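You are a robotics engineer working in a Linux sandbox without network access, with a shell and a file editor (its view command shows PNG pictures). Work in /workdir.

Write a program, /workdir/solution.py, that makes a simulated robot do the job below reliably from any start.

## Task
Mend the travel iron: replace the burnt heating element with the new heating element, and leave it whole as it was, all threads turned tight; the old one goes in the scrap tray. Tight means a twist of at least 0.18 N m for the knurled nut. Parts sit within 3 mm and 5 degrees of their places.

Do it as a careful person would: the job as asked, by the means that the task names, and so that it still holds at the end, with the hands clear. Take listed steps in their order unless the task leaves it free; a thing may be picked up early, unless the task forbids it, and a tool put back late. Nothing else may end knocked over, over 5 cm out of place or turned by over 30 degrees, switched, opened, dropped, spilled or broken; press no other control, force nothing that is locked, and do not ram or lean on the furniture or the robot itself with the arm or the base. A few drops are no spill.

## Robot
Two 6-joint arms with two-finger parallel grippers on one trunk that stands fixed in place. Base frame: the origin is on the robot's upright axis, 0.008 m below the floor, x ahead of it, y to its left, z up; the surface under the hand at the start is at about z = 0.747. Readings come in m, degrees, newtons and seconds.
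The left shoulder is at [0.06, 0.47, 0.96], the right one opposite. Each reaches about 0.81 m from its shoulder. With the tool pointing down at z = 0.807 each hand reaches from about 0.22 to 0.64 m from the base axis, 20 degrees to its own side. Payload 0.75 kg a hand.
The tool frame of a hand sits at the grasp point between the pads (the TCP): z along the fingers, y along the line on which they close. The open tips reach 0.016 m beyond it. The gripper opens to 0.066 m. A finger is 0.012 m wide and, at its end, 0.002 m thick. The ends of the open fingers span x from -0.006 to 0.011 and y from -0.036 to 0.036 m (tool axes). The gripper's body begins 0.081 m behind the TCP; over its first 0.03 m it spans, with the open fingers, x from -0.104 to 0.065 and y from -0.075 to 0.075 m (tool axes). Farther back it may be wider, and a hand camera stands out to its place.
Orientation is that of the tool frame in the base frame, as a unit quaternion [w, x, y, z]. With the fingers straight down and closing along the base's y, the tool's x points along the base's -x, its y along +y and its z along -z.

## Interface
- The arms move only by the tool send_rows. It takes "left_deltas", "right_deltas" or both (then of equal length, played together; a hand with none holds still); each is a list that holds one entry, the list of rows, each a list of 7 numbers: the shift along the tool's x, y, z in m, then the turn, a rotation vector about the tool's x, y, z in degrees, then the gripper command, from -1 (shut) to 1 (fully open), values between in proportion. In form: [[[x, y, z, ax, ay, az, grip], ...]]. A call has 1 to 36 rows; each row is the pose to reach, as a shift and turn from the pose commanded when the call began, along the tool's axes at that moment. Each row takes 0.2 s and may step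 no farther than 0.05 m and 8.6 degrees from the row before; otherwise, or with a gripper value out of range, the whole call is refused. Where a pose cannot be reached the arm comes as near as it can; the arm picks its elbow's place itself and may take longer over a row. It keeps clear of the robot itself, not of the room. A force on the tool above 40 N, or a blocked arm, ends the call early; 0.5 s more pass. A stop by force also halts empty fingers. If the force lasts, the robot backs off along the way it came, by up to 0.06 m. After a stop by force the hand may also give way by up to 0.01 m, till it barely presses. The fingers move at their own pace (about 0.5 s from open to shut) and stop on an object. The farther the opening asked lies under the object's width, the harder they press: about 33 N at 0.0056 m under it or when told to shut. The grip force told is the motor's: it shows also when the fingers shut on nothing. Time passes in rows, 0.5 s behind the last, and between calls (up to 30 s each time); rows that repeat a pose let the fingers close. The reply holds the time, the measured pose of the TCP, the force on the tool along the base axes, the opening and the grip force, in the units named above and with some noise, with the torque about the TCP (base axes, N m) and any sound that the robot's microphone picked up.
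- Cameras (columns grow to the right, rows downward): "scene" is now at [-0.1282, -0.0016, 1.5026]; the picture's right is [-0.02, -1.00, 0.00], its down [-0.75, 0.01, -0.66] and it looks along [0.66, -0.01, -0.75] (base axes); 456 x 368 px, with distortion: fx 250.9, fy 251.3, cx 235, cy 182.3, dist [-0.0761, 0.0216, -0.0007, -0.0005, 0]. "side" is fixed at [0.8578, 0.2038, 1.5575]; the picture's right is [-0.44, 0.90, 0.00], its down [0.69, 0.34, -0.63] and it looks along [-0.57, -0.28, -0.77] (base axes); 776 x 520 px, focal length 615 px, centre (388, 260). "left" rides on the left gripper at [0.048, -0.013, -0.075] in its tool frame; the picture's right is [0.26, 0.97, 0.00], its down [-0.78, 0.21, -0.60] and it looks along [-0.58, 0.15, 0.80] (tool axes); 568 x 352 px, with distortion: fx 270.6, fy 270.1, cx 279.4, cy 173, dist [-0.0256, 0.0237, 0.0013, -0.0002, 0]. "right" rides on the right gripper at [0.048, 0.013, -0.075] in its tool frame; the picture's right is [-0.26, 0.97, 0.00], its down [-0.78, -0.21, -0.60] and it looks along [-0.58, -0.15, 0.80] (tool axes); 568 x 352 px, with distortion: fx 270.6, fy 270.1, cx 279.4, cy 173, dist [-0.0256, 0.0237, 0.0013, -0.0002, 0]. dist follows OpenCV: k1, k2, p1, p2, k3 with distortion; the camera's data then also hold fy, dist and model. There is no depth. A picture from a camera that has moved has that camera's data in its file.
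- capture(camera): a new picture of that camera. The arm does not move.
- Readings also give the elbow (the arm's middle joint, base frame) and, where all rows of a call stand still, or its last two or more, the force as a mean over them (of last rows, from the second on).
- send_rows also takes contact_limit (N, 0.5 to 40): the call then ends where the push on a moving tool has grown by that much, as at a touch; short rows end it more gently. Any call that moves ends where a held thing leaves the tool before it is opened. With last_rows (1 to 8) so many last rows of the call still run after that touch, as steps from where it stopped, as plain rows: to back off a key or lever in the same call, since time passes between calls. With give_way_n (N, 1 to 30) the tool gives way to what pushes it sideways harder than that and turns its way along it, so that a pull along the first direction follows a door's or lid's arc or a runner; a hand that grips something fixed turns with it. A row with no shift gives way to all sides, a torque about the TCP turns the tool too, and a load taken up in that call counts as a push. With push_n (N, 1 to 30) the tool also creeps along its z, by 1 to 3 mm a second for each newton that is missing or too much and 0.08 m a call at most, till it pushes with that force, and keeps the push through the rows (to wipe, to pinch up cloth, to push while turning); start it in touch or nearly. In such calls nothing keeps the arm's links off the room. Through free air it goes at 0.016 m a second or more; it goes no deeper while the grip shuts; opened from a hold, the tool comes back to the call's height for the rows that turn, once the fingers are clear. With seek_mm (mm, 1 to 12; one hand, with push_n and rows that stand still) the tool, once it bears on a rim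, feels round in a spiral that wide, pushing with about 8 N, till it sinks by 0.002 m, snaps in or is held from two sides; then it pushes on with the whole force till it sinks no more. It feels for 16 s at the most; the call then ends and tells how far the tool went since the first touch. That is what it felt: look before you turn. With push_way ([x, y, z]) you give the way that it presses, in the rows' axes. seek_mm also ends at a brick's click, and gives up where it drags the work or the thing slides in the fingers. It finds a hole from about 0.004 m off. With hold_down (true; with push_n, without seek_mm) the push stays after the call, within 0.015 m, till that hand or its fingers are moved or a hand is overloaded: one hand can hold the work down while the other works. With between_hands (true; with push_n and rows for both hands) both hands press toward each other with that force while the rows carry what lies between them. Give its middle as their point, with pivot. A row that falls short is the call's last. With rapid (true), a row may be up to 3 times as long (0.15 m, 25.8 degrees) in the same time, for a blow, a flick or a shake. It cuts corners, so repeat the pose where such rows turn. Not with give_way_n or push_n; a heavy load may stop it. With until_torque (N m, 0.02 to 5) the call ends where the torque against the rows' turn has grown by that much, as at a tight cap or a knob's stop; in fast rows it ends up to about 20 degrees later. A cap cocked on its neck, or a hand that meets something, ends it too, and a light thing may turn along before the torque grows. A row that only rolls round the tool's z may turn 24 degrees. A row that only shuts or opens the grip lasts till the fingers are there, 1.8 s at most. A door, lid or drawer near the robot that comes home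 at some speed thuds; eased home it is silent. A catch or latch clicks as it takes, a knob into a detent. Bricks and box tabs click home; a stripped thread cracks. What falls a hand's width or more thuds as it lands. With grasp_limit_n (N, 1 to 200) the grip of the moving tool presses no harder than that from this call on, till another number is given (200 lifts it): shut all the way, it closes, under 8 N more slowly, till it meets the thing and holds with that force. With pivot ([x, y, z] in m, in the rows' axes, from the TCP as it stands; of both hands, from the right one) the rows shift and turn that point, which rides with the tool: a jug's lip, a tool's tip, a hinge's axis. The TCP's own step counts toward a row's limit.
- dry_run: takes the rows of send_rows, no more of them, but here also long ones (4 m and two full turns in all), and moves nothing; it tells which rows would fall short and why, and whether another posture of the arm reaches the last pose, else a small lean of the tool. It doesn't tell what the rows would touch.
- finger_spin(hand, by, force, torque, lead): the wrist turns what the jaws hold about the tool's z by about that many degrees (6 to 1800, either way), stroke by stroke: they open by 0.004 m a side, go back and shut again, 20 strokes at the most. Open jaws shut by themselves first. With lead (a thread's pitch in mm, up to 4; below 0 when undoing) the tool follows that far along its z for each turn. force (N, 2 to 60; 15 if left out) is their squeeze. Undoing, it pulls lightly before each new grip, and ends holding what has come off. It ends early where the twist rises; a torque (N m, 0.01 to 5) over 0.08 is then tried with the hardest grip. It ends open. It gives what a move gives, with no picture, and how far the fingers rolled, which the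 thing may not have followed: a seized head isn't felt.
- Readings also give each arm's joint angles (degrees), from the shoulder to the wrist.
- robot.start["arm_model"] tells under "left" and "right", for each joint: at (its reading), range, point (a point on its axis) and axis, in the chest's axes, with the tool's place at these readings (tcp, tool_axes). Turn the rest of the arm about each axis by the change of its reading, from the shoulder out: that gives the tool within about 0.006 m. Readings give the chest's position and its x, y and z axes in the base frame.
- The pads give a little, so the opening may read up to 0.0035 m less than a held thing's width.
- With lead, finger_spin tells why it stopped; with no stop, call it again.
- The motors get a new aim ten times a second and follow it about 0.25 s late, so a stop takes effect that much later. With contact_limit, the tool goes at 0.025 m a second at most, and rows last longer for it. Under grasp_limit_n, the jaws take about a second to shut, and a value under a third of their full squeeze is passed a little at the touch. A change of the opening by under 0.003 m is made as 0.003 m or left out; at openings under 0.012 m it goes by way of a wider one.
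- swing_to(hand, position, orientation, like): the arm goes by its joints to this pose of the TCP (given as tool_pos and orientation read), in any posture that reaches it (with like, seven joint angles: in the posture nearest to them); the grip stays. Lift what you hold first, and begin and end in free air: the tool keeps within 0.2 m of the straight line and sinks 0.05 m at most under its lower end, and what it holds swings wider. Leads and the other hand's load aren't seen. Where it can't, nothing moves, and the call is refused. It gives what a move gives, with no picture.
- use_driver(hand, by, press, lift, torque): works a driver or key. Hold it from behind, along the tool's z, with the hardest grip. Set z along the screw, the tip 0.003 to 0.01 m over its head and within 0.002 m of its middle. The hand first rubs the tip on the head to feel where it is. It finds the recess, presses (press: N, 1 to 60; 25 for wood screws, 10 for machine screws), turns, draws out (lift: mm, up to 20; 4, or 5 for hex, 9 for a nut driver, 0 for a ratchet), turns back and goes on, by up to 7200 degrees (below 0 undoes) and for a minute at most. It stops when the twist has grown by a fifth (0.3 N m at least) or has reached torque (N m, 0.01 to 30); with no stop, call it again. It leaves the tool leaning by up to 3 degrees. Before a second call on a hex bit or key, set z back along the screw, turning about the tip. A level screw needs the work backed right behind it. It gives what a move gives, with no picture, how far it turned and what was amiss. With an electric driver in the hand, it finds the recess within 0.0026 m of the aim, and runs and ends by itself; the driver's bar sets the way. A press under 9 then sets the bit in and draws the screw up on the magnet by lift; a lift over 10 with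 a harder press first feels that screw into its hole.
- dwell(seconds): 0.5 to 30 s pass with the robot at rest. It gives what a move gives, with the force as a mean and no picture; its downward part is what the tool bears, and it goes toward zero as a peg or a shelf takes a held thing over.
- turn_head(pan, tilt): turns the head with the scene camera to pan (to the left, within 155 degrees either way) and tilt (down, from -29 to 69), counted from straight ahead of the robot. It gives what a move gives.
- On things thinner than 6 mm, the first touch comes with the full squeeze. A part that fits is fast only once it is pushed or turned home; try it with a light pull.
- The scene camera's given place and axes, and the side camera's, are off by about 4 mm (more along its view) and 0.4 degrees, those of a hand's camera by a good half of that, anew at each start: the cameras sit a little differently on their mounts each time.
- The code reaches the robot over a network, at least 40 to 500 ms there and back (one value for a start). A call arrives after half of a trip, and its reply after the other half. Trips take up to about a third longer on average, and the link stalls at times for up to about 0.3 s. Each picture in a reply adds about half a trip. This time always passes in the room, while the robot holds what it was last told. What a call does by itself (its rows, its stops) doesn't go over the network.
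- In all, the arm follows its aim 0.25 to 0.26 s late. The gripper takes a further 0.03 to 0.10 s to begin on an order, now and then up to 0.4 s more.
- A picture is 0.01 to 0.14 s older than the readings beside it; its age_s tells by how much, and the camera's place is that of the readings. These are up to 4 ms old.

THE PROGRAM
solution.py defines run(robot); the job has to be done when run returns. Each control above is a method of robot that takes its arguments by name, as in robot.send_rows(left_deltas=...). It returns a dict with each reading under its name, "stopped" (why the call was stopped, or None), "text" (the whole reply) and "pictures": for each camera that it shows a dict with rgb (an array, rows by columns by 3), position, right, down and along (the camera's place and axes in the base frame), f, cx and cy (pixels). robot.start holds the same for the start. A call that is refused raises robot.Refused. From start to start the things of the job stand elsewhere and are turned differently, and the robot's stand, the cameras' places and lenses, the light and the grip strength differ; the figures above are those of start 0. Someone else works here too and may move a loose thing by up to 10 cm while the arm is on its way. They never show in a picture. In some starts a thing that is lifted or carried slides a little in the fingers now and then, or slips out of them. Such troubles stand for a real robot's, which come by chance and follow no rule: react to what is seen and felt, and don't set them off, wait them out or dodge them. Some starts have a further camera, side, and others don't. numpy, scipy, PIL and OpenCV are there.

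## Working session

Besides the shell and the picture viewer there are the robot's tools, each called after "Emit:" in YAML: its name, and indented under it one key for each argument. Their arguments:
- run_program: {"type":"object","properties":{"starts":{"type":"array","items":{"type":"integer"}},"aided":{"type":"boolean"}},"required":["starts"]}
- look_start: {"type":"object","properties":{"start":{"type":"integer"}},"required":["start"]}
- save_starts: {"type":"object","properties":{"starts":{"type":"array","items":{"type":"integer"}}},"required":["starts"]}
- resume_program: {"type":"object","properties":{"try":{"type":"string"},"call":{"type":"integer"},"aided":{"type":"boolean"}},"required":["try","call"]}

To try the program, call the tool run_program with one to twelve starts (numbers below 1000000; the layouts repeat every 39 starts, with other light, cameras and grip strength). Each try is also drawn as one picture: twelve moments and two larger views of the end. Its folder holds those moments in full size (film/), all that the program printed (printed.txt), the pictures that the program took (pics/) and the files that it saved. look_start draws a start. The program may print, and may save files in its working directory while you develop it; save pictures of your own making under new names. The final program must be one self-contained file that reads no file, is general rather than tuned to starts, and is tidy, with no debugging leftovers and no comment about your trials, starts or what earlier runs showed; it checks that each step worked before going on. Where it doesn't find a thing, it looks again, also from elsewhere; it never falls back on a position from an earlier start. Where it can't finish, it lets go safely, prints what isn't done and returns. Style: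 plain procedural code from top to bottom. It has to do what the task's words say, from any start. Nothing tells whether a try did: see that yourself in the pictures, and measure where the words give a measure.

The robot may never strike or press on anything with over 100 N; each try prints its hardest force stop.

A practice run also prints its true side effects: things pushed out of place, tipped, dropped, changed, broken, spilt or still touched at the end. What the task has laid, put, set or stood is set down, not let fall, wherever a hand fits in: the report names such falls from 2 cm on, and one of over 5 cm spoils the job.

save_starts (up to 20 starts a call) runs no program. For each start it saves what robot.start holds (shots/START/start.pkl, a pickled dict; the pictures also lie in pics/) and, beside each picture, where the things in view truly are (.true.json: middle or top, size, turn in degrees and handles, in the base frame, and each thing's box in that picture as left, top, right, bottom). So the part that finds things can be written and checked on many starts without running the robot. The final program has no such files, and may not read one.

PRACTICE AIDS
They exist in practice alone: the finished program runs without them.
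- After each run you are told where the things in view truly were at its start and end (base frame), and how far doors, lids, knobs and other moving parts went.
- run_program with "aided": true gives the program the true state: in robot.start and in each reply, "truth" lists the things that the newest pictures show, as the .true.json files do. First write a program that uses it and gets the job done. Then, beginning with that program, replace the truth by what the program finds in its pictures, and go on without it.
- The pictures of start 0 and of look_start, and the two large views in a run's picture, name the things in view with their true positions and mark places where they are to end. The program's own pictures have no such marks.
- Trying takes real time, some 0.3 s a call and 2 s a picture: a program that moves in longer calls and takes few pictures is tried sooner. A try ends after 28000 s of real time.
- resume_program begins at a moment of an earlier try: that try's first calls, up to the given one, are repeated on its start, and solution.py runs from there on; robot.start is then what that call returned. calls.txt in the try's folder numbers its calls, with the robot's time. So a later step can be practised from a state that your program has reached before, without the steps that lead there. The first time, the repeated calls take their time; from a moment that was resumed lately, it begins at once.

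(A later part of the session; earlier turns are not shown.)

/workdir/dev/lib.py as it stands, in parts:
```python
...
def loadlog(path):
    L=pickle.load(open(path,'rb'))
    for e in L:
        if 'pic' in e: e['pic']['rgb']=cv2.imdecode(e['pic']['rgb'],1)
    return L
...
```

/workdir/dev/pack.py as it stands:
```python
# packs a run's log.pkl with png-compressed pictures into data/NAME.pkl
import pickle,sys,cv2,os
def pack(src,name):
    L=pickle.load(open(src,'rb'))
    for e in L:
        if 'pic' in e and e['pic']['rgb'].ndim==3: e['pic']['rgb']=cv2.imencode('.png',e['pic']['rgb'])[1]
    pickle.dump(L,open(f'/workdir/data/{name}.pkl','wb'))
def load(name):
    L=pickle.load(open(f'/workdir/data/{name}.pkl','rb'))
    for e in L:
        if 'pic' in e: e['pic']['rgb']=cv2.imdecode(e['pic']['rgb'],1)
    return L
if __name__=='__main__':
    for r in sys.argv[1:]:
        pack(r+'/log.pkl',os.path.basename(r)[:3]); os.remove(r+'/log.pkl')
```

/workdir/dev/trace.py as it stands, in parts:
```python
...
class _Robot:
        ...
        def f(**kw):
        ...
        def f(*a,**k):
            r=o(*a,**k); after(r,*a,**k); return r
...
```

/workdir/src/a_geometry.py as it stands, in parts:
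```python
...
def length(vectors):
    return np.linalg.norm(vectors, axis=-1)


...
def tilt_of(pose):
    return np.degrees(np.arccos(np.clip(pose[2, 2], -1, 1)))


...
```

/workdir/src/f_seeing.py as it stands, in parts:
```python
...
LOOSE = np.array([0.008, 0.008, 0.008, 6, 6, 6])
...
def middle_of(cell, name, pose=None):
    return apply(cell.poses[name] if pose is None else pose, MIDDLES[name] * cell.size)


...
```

View /tmp/z.png

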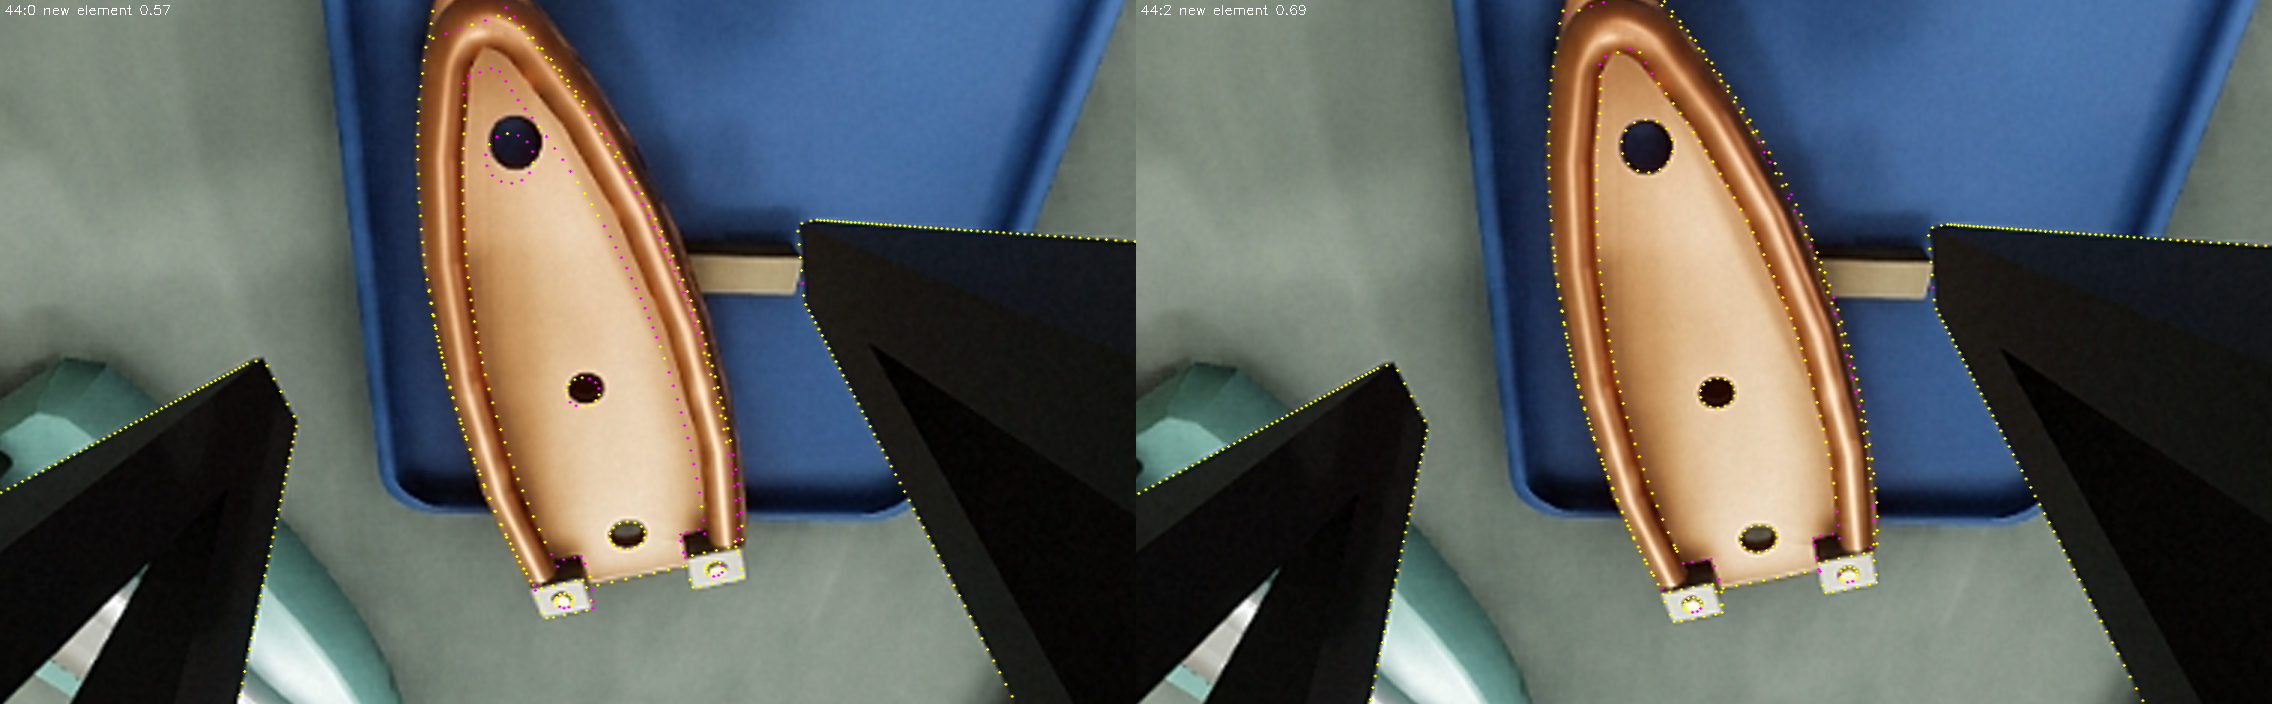

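```bash
cd /workdir && cat src/d_vision.py; cat dev/lib.py; ls dev
```

```text
# ---------------------------------------------------------------- pictures

def make_view(picture):
    """A picture with its camera's pose (as read) and lens."""
    pose = shift(*picture["position"])
    axes = np.array([picture["right"], picture["down"], picture["along"]], float).T
    pose[:3, :3] = Rotation.from_matrix(axes).as_matrix()
    rgb = np.asarray(picture["rgb"], np.float32)
    lens = np.array([[picture["f"], 0, picture["cx"]], [0, picture.get("fy", picture["f"]), picture["cy"]], [0, 0, 1]])
    return Record(pose=pose, rgb=cv2.GaussianBlur(rgb, (0, 0), 0.6), lens=lens,
                  dist=np.array(picture.get("dist", np.zeros(5)), float))


def to_pixels(view, points):
    """Project points that are given in the camera's frame."""
    x, y = (points[..., i] / np.maximum(points[..., 2], 0.005) for i in (0, 1))
    k1, k2, p1, p2, k3 = view.dist
    rr = np.minimum(x * x + y * y, 3)
    gain = 1 + rr * (k1 + rr * (k2 + rr * k3))
    bent = np.stack([x * gain + 2 * p1 * x * y + p2 * (rr + 2 * x * x),
                     y * gain + p1 * (rr + 2 * y * y) + 2 * p2 * x * y], -1)
    return bent * view.lens.diagonal()[:2] + view.lens[:2, 2] - 0.5


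def on_level(view, pixels, height):
    """Where the rays through these pixels meet a level plane."""
    flat = cv2.undistortPoints(np.array(pixels, float).reshape(-1, 1, 2) + 0.5, view.lens, view.dist)[:, 0]
    rays = np.c_[flat, np.ones(len(flat))] @ view.pose[:3, :3].T
    return view.pose[:3, 3] + rays * ((height - view.pose[2, 3]) / np.minimum(rays[:, 2:], -1e-3))


def in_picture(view, pixels, margin=3):
    return ((pixels > margin) & (pixels < np.array(view.rgb.shape[1::-1]) - 1 - margin)).all(-1)


def tint(rgb):
    """Log brightness, redness and blueness: their differences don't depend on the light's colour."""
    r, g, b = np.moveaxis(np.log(rgb + 8), -1, 0)
    return np.stack([(r + g + b) / 3, r - g, b - g], -1)


def cast_rays(rays, bodies):
    """Depth and material along each ray (x/z, y/z). Bodies are (model, pose in the camera's frame)."""
    corners = np.vstack([apply(pose, model.points)[model.faces] for model, pose in bodies])
    stuff = np.concatenate([model.stuff for model, _ in bodies])
    flat = corners[..., :2] / np.maximum(corners[..., 2:], 0.003)
    a, b = flat[:, 1] - flat[:, 0], flat[:, 2] - flat[:, 0]
    area = a[:, 0] * b[:, 1] - a[:, 1] * b[:, 0]
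    front = np.flatnonzero((area < -1e-12) & (corners[..., 2] > 0.003).all(1))
    low, high = flat[front].min(1).astype(np.float32).T, flat[front].max(1).astype(np.float32).T
    x, y = rays.astype(np.float32).T[..., None]
    ray, face = np.nonzero((x >= low[0]) & (x <= high[0]) & (y >= low[1]) & (y <= high[1]))
    face = front[face]
    d = rays[ray] - flat[face, 0]
    u = (d[:, 0] * b[face, 1] - d[:, 1] * b[face, 0]) / area[face]
    v = (a[face, 0] * d[:, 1] - a[face, 1] * d[:, 0]) / area[face]
    shares = np.c_[1 - u - v, u, v]
    nearness = (shares / corners[face, :, 2]).sum(1)
    order = np.argsort(nearness)
    order = order[shares[order].min(1) >= 0]
    depth, seen = np.full(len(rays), 9.0), np.zeros(len(rays), int)
    depth[ray[order]], seen[ray[order]] = 1 / nearness[order], stuff[face[order]]
    return depth, seen


def contours(view, bodies):
    """Sample the visible contours of the bodies."""
    clouds = [apply(pose, model.points) for model, pose in bodies]
    starts = np.cumsum([0] + [len(c) for c in clouds])
    points, ends = np.vstack(clouds), []
    for (model, pose), start in zip(bodies, starts):
        sight = inverse(pose)[:3, 3] - model.points[model.edges].mean(1)
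        facing = np.einsum("esk,ek->es", model.sides, sight) > 0
        ends.append(model.edges[(facing.sum(1) == 1) | (model.creased & facing.any(1))] + start)
    ends = np.vstack(ends)
    ends = ends[(points[ends, 2] > 0.01).all(1)]
    span = length(np.diff(to_pixels(view, points[ends]), axis=1)[:, 0]).clip(1e-6, 600) / 5
    counts = np.ceil(span).astype(int)
    edge = np.repeat(np.arange(len(ends)), counts)
    share = ((np.arange(len(edge)) - (np.cumsum(counts) - counts)[edge] + 0.5) / counts[edge])[:, None]
    a, b = points[ends[edge, 0]], points[ends[edge, 1]]
    spot = a + share * (b - a)
    keep = np.flatnonzero(in_picture(view, to_pixels(view, spot)) & (span[edge] > 0.05))
    spot, onward = spot[keep], (spot + 0.01 * (b - a))[keep]
    pixel = to_pixels(view, spot)
    normal = (to_pixels(view, onward) - pixel)[:, ::-1] * [1, -1]
    normal /= length(normal)[:, None] + 1e-12
    rays = spot[:, :2] / spot[:, 2:]
    depth, seen = cast_rays(np.vstack([rays - 0.001 * normal, rays + 0.001 * normal]), bodies)
    shown = depth.reshape(2, -1).max(0) > spot[:, 2] - 0.0006
    keep = keep[shown]
    return Record(ends=ends[edge[keep]], share=share[keep], weight=(span / counts)[edge[keep]], pixel=pixel[shown],
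                  normal=normal[shown], stuff=seen.reshape(2, -1).T[shown],
                  body=np.searchsorted(starts, ends[edge[keep], 0], "right") - 1)


def find_edges(view, samples, reach):
    """Offsets of the picture's edges across each sample, and how well each fits the two materials."""
    steps = np.arange(-reach - 3, reach + 4)
    tangent = samples.normal[:, ::-1] * [1, -1]
    line = samples.pixel[:, None] + steps[:, None] * samples.normal[:, None]
    profile = np.mean([cv2.remap(view.rgb, (line + side * tangent[:, None]).astype(np.float32), None,
                                 cv2.INTER_LINEAR, borderMode=cv2.BORDER_REPLICATE) for side in (-1.2, 0, 1.2)], 0)
    change = profile[:, 2:] - profile[:, :-2]
    slope = length(change - 0.6 * change.mean(-1, keepdims=True))
    before, here, after = slope[:, 1:-3], slope[:, 2:-2], slope[:, 3:-1]
    peak = (here > before) & (here >= after)
    offset = steps[3:-3] + np.where(peak, 0.5 * (before - after) / np.minimum(before - 2 * here + after, -1e-6), 0)
    tints = tint(profile)
    ground = length((tints[:, :, None] - TABLE_TINT - TINTS[:3])[..., 1:]).argmin(-1)
    glare = (tints[..., 0] > 5) & (tints[..., 2] > -0.6)
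    sides = samples.stuff.T[..., None]
    stuff = np.where(glare & (sides == STUFF.brass), STUFF.cream, np.where(sides == STUFF.table, ground, sides))
    near, far = stuff[0, :, 1:-5], stuff[1, :, 5:-1]
    expected, variance = TINTS[far] - TINTS[near], TINT_SPREADS[far] ** 2 + TINT_SPREADS[near] ** 2
    distinct = np.sqrt((expected ** 2 / variance).sum(-1))
    agreement = ((tints[:, 5:-1] - tints[:, 1:-5]) * expected / variance).sum(-1) / (distinct + 1e-6)
    likeness = 1 / (1 + np.exp(np.clip(-4 * np.minimum(distinct, 1.5) * (agreement - 0.15 * distinct), -30, 30)))
    contrast = here / (0.035 * profile[:, 3:-3].mean(-1) + 2.5)
    return offset, peak * likeness * contrast ** 2 / (1 + contrast ** 2)


def sample_pixels(view, bodies, samples):
    points = np.vstack([apply(pose, model.points) for model, pose in bodies])
    a, b = points[samples.ends[:, 0]], points[samples.ends[:, 1]]
    return to_pixels(view, a + samples.share * (b - a))


def align(views, arrange):
    """Fit six unknowns, counted in their own standard deviations, to the edges in the views.

    arrange gives the bodies for any values of them. Gives the values and, for
    each view, the contour samples with how well each one lies on an edge.
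    """
    x = np.zeros(6)
    for blur in (10, 6, 4, 2, 1.5, 1):
        bodies, varied = arrange(x), [arrange(x + nudge) for nudge in 0.01 * np.eye(6)]
        found = [contours(view, bodies) for view in views]
        for view, s in zip(views, found):
            s.offset, s.fit = find_edges(view, s, int(3 * blur + 2)) if len(s.pixel) else np.zeros((2, 0, 1))
            s.slope = np.stack([((sample_pixels(view, v, s) - s.pixel) * s.normal).sum(1) * 100 for v in varied], 1)
        step = np.zeros(6)
        for width in np.linspace(blur, 0.7 * blur, 6):
            information, pull = np.eye(6), -x
            for s in found:
                near = s.fit * np.exp(-0.5 * ((s.offset - (s.slope @ step)[:, None]) / width) ** 2)
                s.support = near.sum(1) / (near.sum(1) + 0.15)
                trust = s.weight * s.support / (1 + width ** 2)
                information += s.slope.T @ (s.slope * trust[:, None])
                pull = pull + s.slope.T @ (trust * (near * s.offset).sum(1) / (near.sum(1) + 1e-9))
            step = np.linalg.solve(information, pull)
        x = x + step
    return x, found


import sys,glob,json,os,pickle,time
sys.path.insert(0,'/workdir/dev')
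for f in sorted(glob.glob('/workdir/src/*.py')): exec(compile(open(f).read(),f,'exec'))
from pack import load
np.set_printoptions(precision=3,suppress=True,linewidth=200)
def loadlog(path):
    L=pickle.load(open(path,'rb'))
    for e in L:
        if 'pic' in e: e['pic']['rgb']=cv2.imdecode(e['pic']['rgb'],1)
    return L
def tool(r,h):
    T=shift(*r[h+'_tool_pos']); q=r[h+'_orientation']; T[:3,:3]=Rotation.from_quat([*q[1:],q[0]]).as_matrix(); return T
def draw(view,s,k=1.0,crop=None,text=''):
    H,W=view.rgb.shape[:2]; x,y,w=crop or (W/2,H/2,W); ow,oh=int(568*k),int(352*k); z=ow/w
    im=cv2.warpAffine(np.clip(view.rgb[:,:,::-1],0,255).astype(np.uint8),np.array([[z,0,ow/2-z*x],[0,z,oh/2-z*y]]),(ow,oh),flags=cv2.INTER_CUBIC)
    if s is not None:
        sup=getattr(s,'support',np.ones(len(s.pixel)))
        for p,u in zip(s.pixel,sup):
            cv2.circle(im,tuple(np.round((z*(p-[x,y])+[ow/2,oh/2])*16).astype(int).tolist()),14,(0,255,255) if u>0.5 else(255,0,255),-1,cv2.LINE_AA,4)
    cv2.putText(im,text,(4,14),0,0.45,(255,255,255),1)
    return im
def grid(ims,n,f='/tmp/z.png'):
    ims=list(ims)
    while len(ims)%n: ims.append(ims[0]*0)
    cv2.imwrite(f,np.vstack([np.hstack(ims[i:i+n]) for i in range(0,len(ims),n)]))
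NAMES={'travel iron sole plate':('sole',17,28.5,.18),'travel iron hood':('hood',17,29,.177),'knurled nut':('nut',0,48.5,.026),'travel iron handle':('handle',4.6,74.6,.128),'new heating element':('new element',11.85,18.75,.1397),'burnt heating element':('burnt element',11.85,18.75,.1397)}
def true_poses(truth,k=None):
    T={t['name']:t for t in truth}; out={}
    if k is None: so=T['travel iron sole plate']; k=(so['size'][0]+so['size'][1])/0.27
    for n,t in T.items():
        if n in NAMES:
            a,x,z,_=NAMES[n]; out[a]=shift(*t['centre'])@turn('z',t['yaw'])@shift(-x*k/1000,0,-z*k/1000)
    return out,k
def all_views(pattern='02*',old=True):
    """yields tag, view (pose, blinds set), poses, size"""
    if old:
        cache={}
        for e in pickle.load(open('/workdir/data/views.pkl','rb')):
            if e['run'] not in cache: cache={e['run']:loadlog(e['run']+'/log.pkl')}
            v=make_view(cache[e['run']][e['i']]['pic']); v.blinds=fingers_seen(e['mount'],e['opening'])
            yield '%s:%d'%(e['run'][14:],e['i']),v,{n:v.pose@p for n,p in e['poses'].items()},e['k']
    for r in sorted(glob.glob('/workdir/runs/'+pattern)):
        for i,e in enumerate(loadlog(r+'/log.pkl')):
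            fs=[f for f in e['fits'] if f['score']>0.5 and not f.get('quiet')]
            if fs:
                f=fs[-1]; yield '%s:%d'%(r[14:],i),view_of(e,f),f['poses'],f['size']
def view_of(e,f):
    v=make_view(e['pic']); v.pose=f['camera']; v.blinds=[({**MODELS,**FINGERS}[k],P) for k,P in f['blinds']]; return v
def centre_px(v,f):
    n=list(f['poses'])[-1]; return to_pixels(v,apply(inverse(f['camera'])@f['poses'][n],MIDDLES[n]*f['size']))
a_home.py
aided.py
base0.py
build.py
bundle.py
collect.py
colours.py
ed.py
fit1.py
grips.py
lib.py
mkviews.py
mont.py
moved.py
mshow.py
nutcol.py
offline.py
pack.py
shape.py
show.py
sum.sh
t_hold.py
t_loose.py
t_map.py
t_nut.py
t_nuth.py
t_plan.py
t_pull.py
t_rec.py
t_shape.py
t_spot.py
t_touch.py
torq.py
tr.sh
trace.py
x_home.py
x_touch.py
x_undo.py
```

```bash
cd /workdir && cat dev/t_loose.py; nproc; cat dev/ed.py
```

```text
import sys; sys.path.insert(0,'/workdir/dev')
from lib import *
name=sys.argv[1]; D=[]
for r in sorted(sum((glob.glob('/workdir/runs/'+p+'*') for p in sys.argv[2:]),[])):
    for i,e in enumerate(loadlog(r+'/log.pkl')):
        fs=[f for f in e['fits'] if list(f['poses'])==[name] and not f['quiet'] and (f['spread']==LOOSE).all()]
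        ts=[t for t in e['truth'] or [] if name.split()[0] in t['name']]
        if fs and ts: D.append(('%s:%d'%(r[14:].replace('start',''),i),view_of(e,fs[0]),fs[0],ts[0]))
pickle.dump(D,open('/tmp/loose.pkl','wb'))
for tag,v,f,t in D:
    cell=Record(size=f['size'],stack=[],poses={}); g=f['poses'][name]; o=[]
    def d(p,s): return '%.2f %s t%.0f'%(s,((middle_of(cell,name,p)-t['centre'])*1e3).round().astype(int),tilt_of(p))
    ray=v.pose[:3,3]-middle_of(cell,name,g); ray/=length(ray)
    R=[fit(cell,v,{name:shift(*ray*z)@g},LOOSE) for z in (0,0.007,-0.007)]
    b=max(R,key=lambda r:r[1])
    if b[1]>f['score']+0.02 or abs(tilt_of(g)-t['tilt'])>2.5: print(tag,'true tilt',t['tilt'],'|',d(g,f['score']),'|',' | '.join(d(p[name],s) for p,s in R))
print(len(D))
2
def sub(f,a,b):
    import glob
    p=glob.glob('/workdir/src/'+f+'*')[0]; s=open(p).read(); assert s.count(a)==1,(f,a,s.count(a)); open(p,'w').write(s.replace(a,b))
def fn(f,name,text):
    """replace a whole top-level function"""
    import glob,re
    p=glob.glob('/workdir/src/'+f+'*')[0]; s=open(p).read(); m=re.search(r'^def %s\(.*?(?=^\S|\Z)'%name,s,re.S|re.M); assert m,name
    open(p,'w').write(s[:m.start()]+(text.strip('\n')+'\n\n\n' if text.strip() else '')+s[m.end():])
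```

```bash
cd /workdir && cat > dev/t_loose2.py <<'E'
import sys; sys.path.insert(0,'/workdir/dev')
from lib import *
import lib
D=[]
for r in sorted(sum((glob.glob('/workdir/runs/'+p+'*') for p in sys.argv[1:]),[])):
    for i,e in enumerate(loadlog(r+'/log.pkl')):
        fs=[f for f in e['fits'] if len(f['poses'])==1 and not f['quiet'] and (f['spread']==LOOSE).all()]
        if len(fs)<6: continue
        name=list(fs[0]['poses'])[0]
        ts=[t for t in e['truth'] or [] if name.split()[0] in t['name']]
        if not ts: continue
        cell=Record(size=fs[0]['size'])
        d=lambda f:'%.2f %s t%.0f'%(f['score'],((middle_of(cell,name,f['poses'][name])-ts[0]['centre'])*1e3).round().astype(int),tilt_of(f['poses'][name]))
        a=max(fs[3:6],key=lambda f:f['score']); b=max(fs[:6],key=lambda f:f['score'])
        ea=length(middle_of(cell,name,a['poses'][name])-ts[0]['centre'])
        D.append(1)
        if b['score']>a['score']+0.02 or (ea>0.005 and a['score']>0.38): print('%s:%d'%(r[14:].replace('start',''),i),name,'tilt',ts[0]['tilt'],'|',d(a),'|',d(b),'| last',d(e['fits'][-1]))
print(len(D))
E
python3 dev/t_loose2.py 033 034 035
```

```text
034_19:15 new element tilt 1 | 0.63 [-8 -1 -1] t1 | 0.63 [-8 -1 -1] t1 | last 0.63 [-8 -1 -1] t1
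034_19:20 handle tilt 0 | 0.83 [-7  1  2] t1 | 0.83 [-7  1  2] t1 | last 0.83 [-7  1  1] t0
034_19:31 nut tilt 0 | 0.72 [-6 -1  1] t17 | 0.72 [-6 -1  1] t17 | last 0.59 [-7  0  1] t0
034_19:35 hood tilt 0 | 0.82 [-7 -2 -1] t2 | 0.82 [-7 -2 -1] t1 | last 0.79 [-7 -3  0] t0
034_19:41 burnt element tilt 0 | 0.55 [-11   7   5] t6 | 0.55 [-11   7   5] t6 | last 0.55 [-11   7   5] t6
034_19:43 new element tilt 1 | 0.64 [-9  0  1] t1 | 0.64 [-9  0  1] t1 | last 0.64 [-9  0  1] t1
034_19:46 new element tilt 0 | 0.53 [-7  0 -4] t5 | 0.58 [-7 -1 -1] t4 | last 0.60 [-7 -2  1] t0
034_19:48 new element tilt 0 | 0.66 [-5 -1  0] t0 | 0.67 [-5 -1  1] t0 | last 0.67 [-5 -1  1] t0
034_19:50 new element tilt 0 | 0.61 [-6 -1 -2] t1 | 0.61 [-6 -1 -2] t2 | last 0.56 [-7 -1  1] t0
034_19:54 new element tilt 0 | 0.59 [ -2  -1 -13] t6 | 0.62 [-7 -1 -1] t2 | last 0.56 [ -4  -1 -10] t4
034_19:55 new element tilt 0 | 0.63 [-7 -1  1] t1 | 0.64 [-8 -1  1] t0 | last 0.63 [-8 -1  1] t0
034_19:58 new element tilt 0 | 0.58 [-8 -1  1] t5 | 0.58 [-8 -1  1] t5 | last 0.58 [-8 -2  1] t0
034_19:60 new element tilt 0 | 0.66 [-6 -1  0] t0 | 0.66 [-6 -1  0] t0 | last 0.65 [-6 -1  1] t0
034_19:65 hood tilt 0 | 0.81 [-6 -2  0] t1 | 0.81 [-6 -2  0] t1 | last 0.80 [-6 -1  0] t0
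034_19:70 nut tilt 0 | 0.71 [-7 -1  1] t8 | 0.71 [-8  0  2] t7 | last 0.61 [-7 -1  1] t0
034_19:85 handle tilt 0 | 0.82 [-9  0  2] t1 | 0.82 [-9  0  2] t1 | last 0.81 [-9  0  1] t0
034_20:20 handle tilt 0 | 0.82 [ 5 -1  2] t1 | 0.82 [ 5 -1  2] t1 | last 0.82 [ 6 -2  2] t0
034_20:32 nut tilt 0 | 0.61 [7 1 4] t7 | 0.61 [8 1 4] t7 | last 0.57 [7 0 2] t0
034_20:36 hood tilt 0 | 0.82 [5 0 2] t1 | 0.82 [5 0 2] t1 | last 0.83 [5 0 2] t0
034_20:43 burnt element tilt 0 | 0.60 [7 2 2] t8 | 0.60 [7 2 2] t7 | last 0.55 [8 1 2] t0
034_20:45 burnt element tilt 0 | 0.58 [6 0 3] t1 | 0.58 [6 0 3] t1 | last 0.57 [6 0 2] t0
034_20:49 burnt element tilt 0 | 0.59 [5 0 2] t0 | 0.59 [5 0 2] t0 | last 0.59 [5 0 2] t0
034_20:51 burnt element tilt 0 | 0.60 [5 0 3] t1 | 0.60 [5 0 3] t1 | last 0.60 [5 0 2] t0
034_20:55 burnt element tilt 0 | 0.57 [ 5 -1  2] t0 | 0.57 [ 5 -1  2] t0 | last 0.57 [ 5 -1  2] t0
034_20:57 burnt element tilt 0 | 0.58 [ 6 -1  3] t1 | 0.58 [ 6 -1  3] t1 | last 0.58 [ 5 -1  2] t0
034_20:61 burnt element tilt 0 | 0.57 [ 5 -1  2] t0 | 0.57 [ 5 -1  2] t0 | last 0.58 [ 5 -1  2] t0
034_20:63 burnt element tilt 0 | 0.61 [ 6 -1  3] t1 | 0.61 [ 6 -1  3] t1 | last 0.61 [ 6 -1  2] t0
034_20:67 burnt element tilt 0 | 0.57 [ 5 -1  2] t0 | 0.57 [ 5 -1  2] t0 | last 0.58 [ 5 -1  2] t0
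034_20:69 burnt element tilt 0 | 0.59 [ 6 -1  3] t1 | 0.59 [ 6 -1  3] t1 | last 0.58 [ 6 -1  2] t0
034_20:72 burnt element tilt 0 | 0.60 [6 1 1] t1 | 0.60 [6 1 1] t1 | last 0.60 [6 1 1] t1
034_20:79 new element tilt 0 | 0.63 [ 3 -3  4] t1 | 0.63 [ 3 -3  4] t1 | last 0.63 [ 3 -2  3] t0
034_20:84 hood tilt 0 | 0.82 [5 0 2] t1 | 0.82 [5 0 2] t1 | last 0.81 [5 0 2] t0
034_20:89 nut tilt 0 | 0.71 [5 0 2] t8 | 0.71 [5 0 2] t7 | last 0.61 [5 0 2] t0
034_20:106 handle tilt 0 | 0.79 [ 5 -1  2] t0 | 0.79 [ 5 -1  2] t0 | last 0.79 [ 5 -1  2] t0
034_21:20 handle tilt 0 | 0.81 [10 -7  1] t2 | 0.83 [11 -7  2] t2 | last 0.80 [12 -6  1] t0
034_21:32 nut tilt 0 | 0.64 [10 -5  3] t7 | 0.64 [10 -5  3] t7 | last 0.55 [11 -5  1] t0
034_21:36 hood tilt 0 | 0.80 [11 -6  0] t1 | 0.80 [11 -6  0] t1 | last 0.79 [12 -6  0] t0
034_21:42 burnt element tilt 0 | 0.57 [16 -2 -3] t10 | 0.57 [16 -2 -3] t10 | last 0.57 [16 -2 -3] t10
034_21:49 new element tilt 0 | 0.62 [  2  -4 -10] t7 | 0.72 [ 5 -7  1] t2 | last 0.62 [  2  -4 -10] t7
034_21:50 new element tilt 0 | 0.60 [ 3 -5  1] t0 | 0.60 [ 3 -5  1] t0 | last 0.60 [ 3 -6  1] t0
034_21:53 new element tilt 0 | 0.73 [ 5 -3  2] t1 | 0.73 [ 5 -3  2] t1 | last 0.71 [ 5 -3  2] t0
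034_21:55 new element tilt 0 | 0.71 [ 5 -4  1] t1 | 0.71 [ 5 -4  1] t1 | last 0.71 [ 5 -4  1] t0
034_21:60 hood tilt 0 | 0.80 [11 -6  0] t1 | 0.80 [11 -6  0] t1 | last 0.80 [11 -6  0] t0
034_21:65 nut tilt 0 | 0.68 [11 -6  0] t3 | 0.68 [10 -6  1] t2 | last 0.67 [10 -6  1] t0
034_21:78 handle tilt 0 | 0.83 [ 9 -7  2] t0 | 0.83 [ 9 -7  2] t0 | last 0.83 [ 9 -7  1] t0
034_22:42 burnt element tilt 0 | 0.61 [ 6 -2  1] t2 | 0.61 [ 6 -2  1] t2 | last 0.61 [ 6 -2  1] t2
034_23:31 nut tilt 0 | 0.69 [-2  1  6] t8 | 0.70 [-1  1  6] t7 | last 0.56 [-2 -1  1] t0
034_23:41 burnt element tilt 0 | 0.58 [2 7 7] t5 | 0.59 [2 7 7] t5 | last 0.58 [2 7 7] t5
034_24:15 new element tilt 2 | 0.72 [-7 -1  0] t2 | 0.72 [-7 -1  0] t2 | last 0.72 [-7 -1  0] t2
034_24:20 handle tilt 0 | 0.83 [-5 -2  2] t3 | 0.83 [-5 -2  2] t3 | last 0.83 [-5 -2  1] t0
034_24:32 nut tilt 0 | 0.68 [-6  0  3] t7 | 0.68 [-6  0  3] t6 | last 0.67 [-6 -1  1] t0
034_24:42 burnt element tilt 0 | 0.61 [-6  8  6] t5 | 0.61 [-6  8  6] t5 | last 0.61 [-6  8  6] t5
034_24:45 new element tilt 2 | 0.73 [-7 -1  1] t1 | 0.73 [-7 -1  1] t1 | last 0.73 [-7 -1  1] t1
034_24:49 new element tilt 0 | 0.75 [-6 -1  1] t1 | 0.75 [-6 -2  1] t1 | last 0.74 [-7 -2  1] t0
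034_24:53 new element tilt 0 | 0.68 [-7 -1 -2] t2 | 0.68 [-7 -1 -1] t1 | last 0.67 [-7 -2  0] t0
034_24:55 new element tilt 0 | 0.72 [-8 -1  0] t0 | 0.72 [-8 -1  0] t0 | last 0.72 [-8 -1  0] t0
034_24:65 nut tilt 0 | 0.69 [-7 -1  2] t7 | 0.69 [-7 -1  2] t7 | last 0.67 [-6 -1  1] t0
034_24:77 handle tilt 0 | 0.83 [-5 -3  2] t0 | 0.83 [-5 -3  2] t1 | last 0.82 [-5 -3  1] t0
034_25:15 new element tilt 0 | 0.59 [ 7  0 -1] t0 | 0.60 [ 7  0 -1] t1 | last 0.58 [ 7  0 -1] t0
034_25:20 handle tilt 0 | 0.83 [ 6  2 -1] t2 | 0.83 [ 6  2 -1] t1 | last 0.83 [ 6  2 -1] t0
034_25:37 hood tilt 0 | 0.83 [ 6  3 -3] t1 | 0.83 [ 6  3 -3] t1 | last 0.81 [ 6  2 -2] t0
034_25:50 new element tilt 0 | 0.62 [ 6  0 -2] t2 | 0.67 [ 6  0 -1] t1 | last 0.62 [ 6  0 -2] t2
034_25:55 hood tilt 0 | 0.80 [ 5  3 -2] t1 | 0.80 [ 5  3 -2] t1 | last 0.79 [ 5  3 -1] t0
034_25:60 nut tilt 0 | 0.70 [ 4  3 -2] t6 | 0.70 [ 4  3 -2] t6 | last 0.64 [ 4  2 -1] t0
034_25:73 handle tilt 0 | 0.84 [ 6  2 -1] t1 | 0.84 [ 6  2 -1] t1 | last 0.84 [ 6  2 -1] t0
034_27:46 burnt element tilt 0 | 0.59 [-6 13  6] t5 | 0.59 [-6 13  6] t5 | last 0.59 [-6 13  6] t5
034_28:32 nut tilt 0 | 0.71 [-3  1  4] t16 | 0.72 [-2  2  5] t15 | last 0.52 [-3  2  3] t0
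034_28:36 hood tilt 0 | 0.81 [-3  1  4] t0 | 0.81 [-3  1  4] t0 | last 0.79 [-3  2  3] t0
034_28:45 new element tilt 1 | 0.69 [1 4 3] t1 | 0.69 [1 4 3] t1 | last 0.68 [1 4 3] t1
034_28:53 new element tilt 0 | 0.68 [0 4 3] t0 | 0.68 [0 4 3] t0 | last 0.67 [0 4 3] t0
034_28:61 hood tilt 0 | 0.83 [-3  1  4] t0 | 0.83 [-3  1  4] t0 | last 0.81 [-3  2  3] t0
034_28:66 nut tilt 0 | 0.71 [-4  2  4] t9 | 0.71 [-4  2  4] t9 | last 0.59 [-3  1  3] t0
035_29:15 new element tilt 0 | 0.65 [4 8 2] t1 | 0.65 [4 8 2] t1 | last 0.65 [4 8 2] t1
035_29:20 handle tilt 0 | 0.83 [-5  7  3] t1 | 0.83 [-5  7  3] t1 | last 0.83 [-5  7  2] t0
035_29:29 nut tilt 0 | 0.57 [-7  8  0] t1 | 0.57 [-7  8  0] t1 | last 0.58 [-8  8  2] t0
035_29:33 hood tilt 0 | 0.80 [-5 10  3] t0 | 0.80 [-5 10  3] t0 | last 0.80 [-5 10  3] t0
035_29:39 burnt element tilt 0 | 0.64 [-4 15  7] t6 | 0.64 [-4 15  7] t6 | last 0.64 [-4 15  7] t6
035_29:41 new element tilt 0 | 0.70 [3 7 4] t0 | 0.70 [3 7 4] t0 | last 0.70 [3 7 4] t0
035_29:44 new element tilt 0 | 0.54 [ 0  7 -6] t1 | 0.62 [1 5 2] t1 | last 0.61 [1 5 2] t0
035_29:51 hood tilt 0 | 0.81 [-5 10  3] t0 | 0.81 [-5 10  3] t0 | last 0.81 [-5 10  3] t0
035_29:56 nut tilt 0 | 0.70 [-8  7  2] t8 | 0.70 [-8  7  2] t8 | last 0.64 [-8  7  2] t0
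035_29:70 handle tilt 0 | 0.83 [-4  7  2] t0 | 0.83 [-4  7  2] t0 | last 0.83 [-4  7  2] t0
035_30:15 new element tilt 1 | 0.59 [5 3 1] t3 | 0.59 [5 3 2] t3 | last 0.59 [5 3 1] t3
035_30:20 handle tilt 0 | 0.83 [7 6 4] t1 | 0.83 [7 6 4] t1 | last 0.82 [6 5 2] t0
035_30:31 nut tilt 0 | 0.66 [5 3 3] t1 | 0.66 [4 3 4] t1 | last 0.66 [5 3 3] t0
035_30:35 hood tilt 0 | 0.79 [8 2 2] t1 | 0.79 [9 2 2] t1 | last 0.79 [9 2 2] t0
035_30:42 burnt element tilt 0 | 0.58 [1 5 2] t4 | 0.58 [1 5 2] t4 | last 0.56 [2 5 2] t0
035_30:45 burnt element tilt 0 | 0.57 [ 8  8 -2] t9 | 0.57 [ 7  7 -1] t8 | last 0.53 [-6 -3  7] t11
035_30:48 new element tilt 1 | 0.68 [4 5 2] t2 | 0.68 [4 5 2] t2 | last 0.68 [4 5 2] t2
035_30:52 new element tilt 0 | 0.69 [4 3 3] t1 | 0.69 [4 3 3] t1 | last 0.68 [4 3 3] t0
035_30:54 new element tilt 0 | 0.67 [4 3 3] t1 | 0.67 [4 3 3] t1 | last 0.66 [5 3 2] t0
035_30:56 new element tilt 0 | 0.63 [5 5 0] t1 | 0.63 [5 5 0] t1 | last 0.62 [4 5 2] t0
035_30:58 new element tilt 0 | 0.67 [5 3 3] t1 | 0.67 [5 3 3] t1 | last 0.66 [5 3 2] t0
035_30:64 hood tilt 0 | 0.74 [9 1 2] t0 | 0.74 [9 1 2] t0 | last 0.74 [9 1 2] t0
035_30:69 nut tilt 0 | 0.72 [6 3 1] t1 | 0.72 [6 3 1] t1 | last 0.71 [7 3 3] t0
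035_30:85 handle tilt 0 | 0.82 [6 5 3] t1 | 0.83 [6 5 3] t1 | last 0.82 [6 5 2] t0
035_31:42 burnt element tilt 0 | 0.60 [ 0 11  5] t6 | 0.60 [ 0 11  5] t6 | last 0.60 [ 0 11  5] t6
035_32:20 handle tilt 0 | 0.83 [-4 -4  2] t1 | 0.83 [-4 -4  2] t1 | last 0.83 [-4 -4  2] t0
035_32:31 nut tilt 0 | 0.72 [-4 -3  4] t6 | 0.72 [-4 -3  4] t6 | last 0.61 [-3 -3  2] t0
035_32:35 hood tilt 0 | 0.77 [-5 -4  0] t2 | 0.77 [-5 -4  1] t2 | last 0.77 [-5 -4  2] t0
035_32:45 burnt element tilt 0 | 0.60 [0 6 7] t6 | 0.60 [0 6 7] t6 | last 0.60 [0 6 7] t6
035_32:53 hood tilt 0 | 0.83 [-5 -3  1] t1 | 0.83 [-5 -3  1] t1 | last 0.83 [-5 -3  1] t0
035_32:76 handle tilt 0 | 0.82 [-4 -4  2] t0 | 0.82 [-4 -4  3] t0 | last 0.82 [-4 -5  2] t0
035_33:39 burnt element tilt 0 | 0.62 [1 9 6] t5 | 0.62 [1 9 6] t5 | last 0.62 [1 9 6] t5
035_34:44 new element tilt 1 | 0.57 [ 2  5 -6] t1 | 0.69 [1 0 1] t1 | last 0.57 [ 2  5 -6] t1
035_34:48 new element tilt 1 | 0.56 [ 2  5 -5] t1 | 0.69 [1 0 1] t1 | last 0.56 [ 2  5 -5] t1
035_34:52 new element tilt 1 | 0.57 [ 2  5 -6] t1 | 0.69 [1 0 1] t1 | last 0.57 [ 2  5 -5] t1
035_34:56 new element tilt 1 | 0.56 [ 2  5 -6] t1 | 0.69 [1 0 1] t1 | last 0.56 [ 2  5 -5] t1
035_34:60 new element tilt 1 | 0.56 [ 2  5 -6] t1 | 0.69 [1 0 1] t1 | last 0.56 [ 2  5 -5] t1
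035_34:64 new element tilt 1 | 0.57 [ 2  5 -6] t1 | 0.69 [1 0 1] t1 | last 0.57 [ 2  5 -5] t1
035_34:68 new element tilt 1 | 0.57 [ 2  5 -5] t1 | 0.69 [1 1 1] t1 | last 0.56 [ 2  5 -5] t1
035_35:40 burnt element tilt 0 | 0.57 [ 6 -6 -3] t13 | 0.57 [ 6 -6 -3] t13 | last 0.57 [ 6 -6 -3] t13
035_36:15 new element tilt 1 | 0.72 [-5  3  1] t2 | 0.72 [-5  3  1] t2 | last 0.72 [-5  3  1] t2
035_36:20 handle tilt 0 | 0.82 [-6  1  1] t1 | 0.82 [-6  1  2] t1 | last 0.82 [-5  1  1] t0
035_36:32 nut tilt 0 | 0.67 [-9  1  4] t6 | 0.67 [-9  1  4] t5 | last 0.61 [-8  1  1] t0
035_36:36 hood tilt 0 | 0.80 [-7  1  0] t1 | 0.80 [-7  1  0] t1 | last 0.77 [-7  1  1] t0
035_36:42 burnt element tilt 0 | 0.57 [-6 -1  1] t2 | 0.57 [-6 -1  1] t2 | last 0.57 [-6 -1  1] t2
035_36:44 new element tilt 1 | 0.58 [-7  6 -5] t2 | 0.73 [-6  1  2] t2 | last 0.58 [-7  6 -5] t2
035_36:46 new element tilt 1 | 0.71 [-5  3  1] t2 | 0.71 [-5  3  1] t2 | last 0.71 [-5  3  1] t2
035_36:47 new element tilt 1 | 0.72 [-6  2  2] t2 | 0.72 [-6  2  2] t2 | last 0.72 [-6  2  2] t2
035_36:50 new element tilt 0 | 0.60 [-6  7 -8] t3 | 0.72 [-8  1  1] t0 | last 0.72 [-8  1  1] t0
035_36:52 new element tilt 0 | 0.75 [-8  2  3] t1 | 0.75 [-8  2  3] t1 | last 0.74 [-8  2  2] t0
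035_36:57 hood tilt 0 | 0.80 [-7  0  1] t2 | 0.80 [-7  0  1] t2 | last 0.77 [-7  0  1] t1
035_36:62 nut tilt 0 | 0.69 [-8  0  2] t7 | 0.70 [-9  1  3] t6 | last 0.64 [-8  0  1] t0
035_36:78 handle tilt 0 | 0.82 [-7  0  1] t1 | 0.82 [-7  0  1] t0 | last 0.82 [-7  0  1] t0
035_37:15 new element tilt 16 | 0.71 [ -4 -14  -2] t11 | 0.71 [ -4 -14  -1] t10 | last 0.71 [ -4 -14  -2] t11
035_37:20 handle tilt 0 | 0.79 [ -8 -12  -2] t1 | 0.79 [ -8 -12  -2] t1 | last 0.78 [ -7 -13  -1] t0
035_37:30 nut tilt 0 | 0.69 [ -4 -12  -4] t15 | 0.69 [ -4 -12  -3] t13 | last 0.55 [-4 -9  0] t0
035_37:34 hood tilt 5 | 0.80 [ -9 -16  -4] t5 | 0.80 [ -9 -16  -3] t5 | last 0.80 [ -9 -16  -4] t5
035_37:40 burnt element tilt 0 | 0.49 [  1 -17   3] t11 | 0.49 [  1 -17   3] t11 | last 0.48 [  4 -11   0] t0
035_37:41 burnt element tilt 0 | 0.65 [  5 -10   1] t1 | 0.65 [  5 -10   1] t1 | last 0.64 [  5 -10   0] t0
035_37:44 burnt element tilt 0 | 0.62 [  7 -11  -1] t1 | 0.62 [  7 -11  -1] t1 | last 0.62 [  7 -11  -1] t1
035_37:46 new element tilt 16 | 0.65 [ -4 -14  -1] t15 | 0.65 [ -4 -14  -1] t15 | last 0.65 [ -4 -14  -1] t15
035_37:49 new element tilt 0 | 0.72 [ 3 -8  0] t3 | 0.72 [ 3 -8  0] t3 | last 0.70 [ 4 -8  0] t0
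035_37:50 new element tilt 0 | 0.65 [ 4 -9 -1] t1 | 0.65 [ 4 -9 -1] t1 | last 0.63 [ 4 -9 -1] t0
035_37:53 new element tilt 0 | 0.67 [  4 -12  -1] t1 | 0.67 [  4 -12  -1] t1 | last 0.66 [  3 -12  -1] t0
035_37:55 new element tilt 0 | 0.60 [  5 -11   1] t1 | 0.60 [  5 -11   1] t1 | last 0.59 [  5 -10   0] t0
035_37:59 hood tilt 5 | 0.77 [ -9 -14  -3] t6 | 0.77 [ -9 -15  -3] t6 | last 0.77 [ -9 -14  -3] t6
035_37:62 hood tilt 0 | 0.79 [ 5 -9 -1] t1 | 0.79 [ 5 -9 -1] t1 | last 0.78 [ 5 -9  0] t0
035_37:64 hood tilt 0 | 0.77 [ 4 -9  0] t1 | 0.77 [ 4 -9  0] t1 | last 0.76 [ 4 -9  0] t0
035_37:71 nut tilt 0 | 0.69 [ -4 -10  -2] t7 | 0.69 [ -4 -10  -2] t7 | last 0.63 [ -5 -11  -1] t0
035_37:89 handle tilt 0 | 0.82 [ -7 -13  -1] t1 | 0.82 [ -7 -13  -1] t1 | last 0.82 [ -7 -13  -1] t0
035_38:20 handle tilt 0 | 0.84 [-5  1  1] t1 | 0.84 [-5  1  1] t1 | last 0.84 [-5  2  1] t0
035_38:31 nut tilt 0 | 0.66 [-6  2  4] t6 | 0.66 [-6  2  4] t6 | last 0.60 [-6  1  1] t0
035_38:36 hood tilt 40 | 0.81 [-2 -3  4] t40 | 0.81 [-2 -3  4] t40 | last 0.29 [ 8 46 25] t41
035_38:39 hood tilt 41 | 0.81 [-1 -3  4] t41 | 0.81 [-1 -3  4] t41 | last 0.39 [10 47 25] t43
035_38:52 burnt element tilt 0 | 0.57 [-6 -3 -2] t9 | 0.57 [-6 -3 -2] t9 | last 0.45 [-4 -4 -5] t0
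263
```

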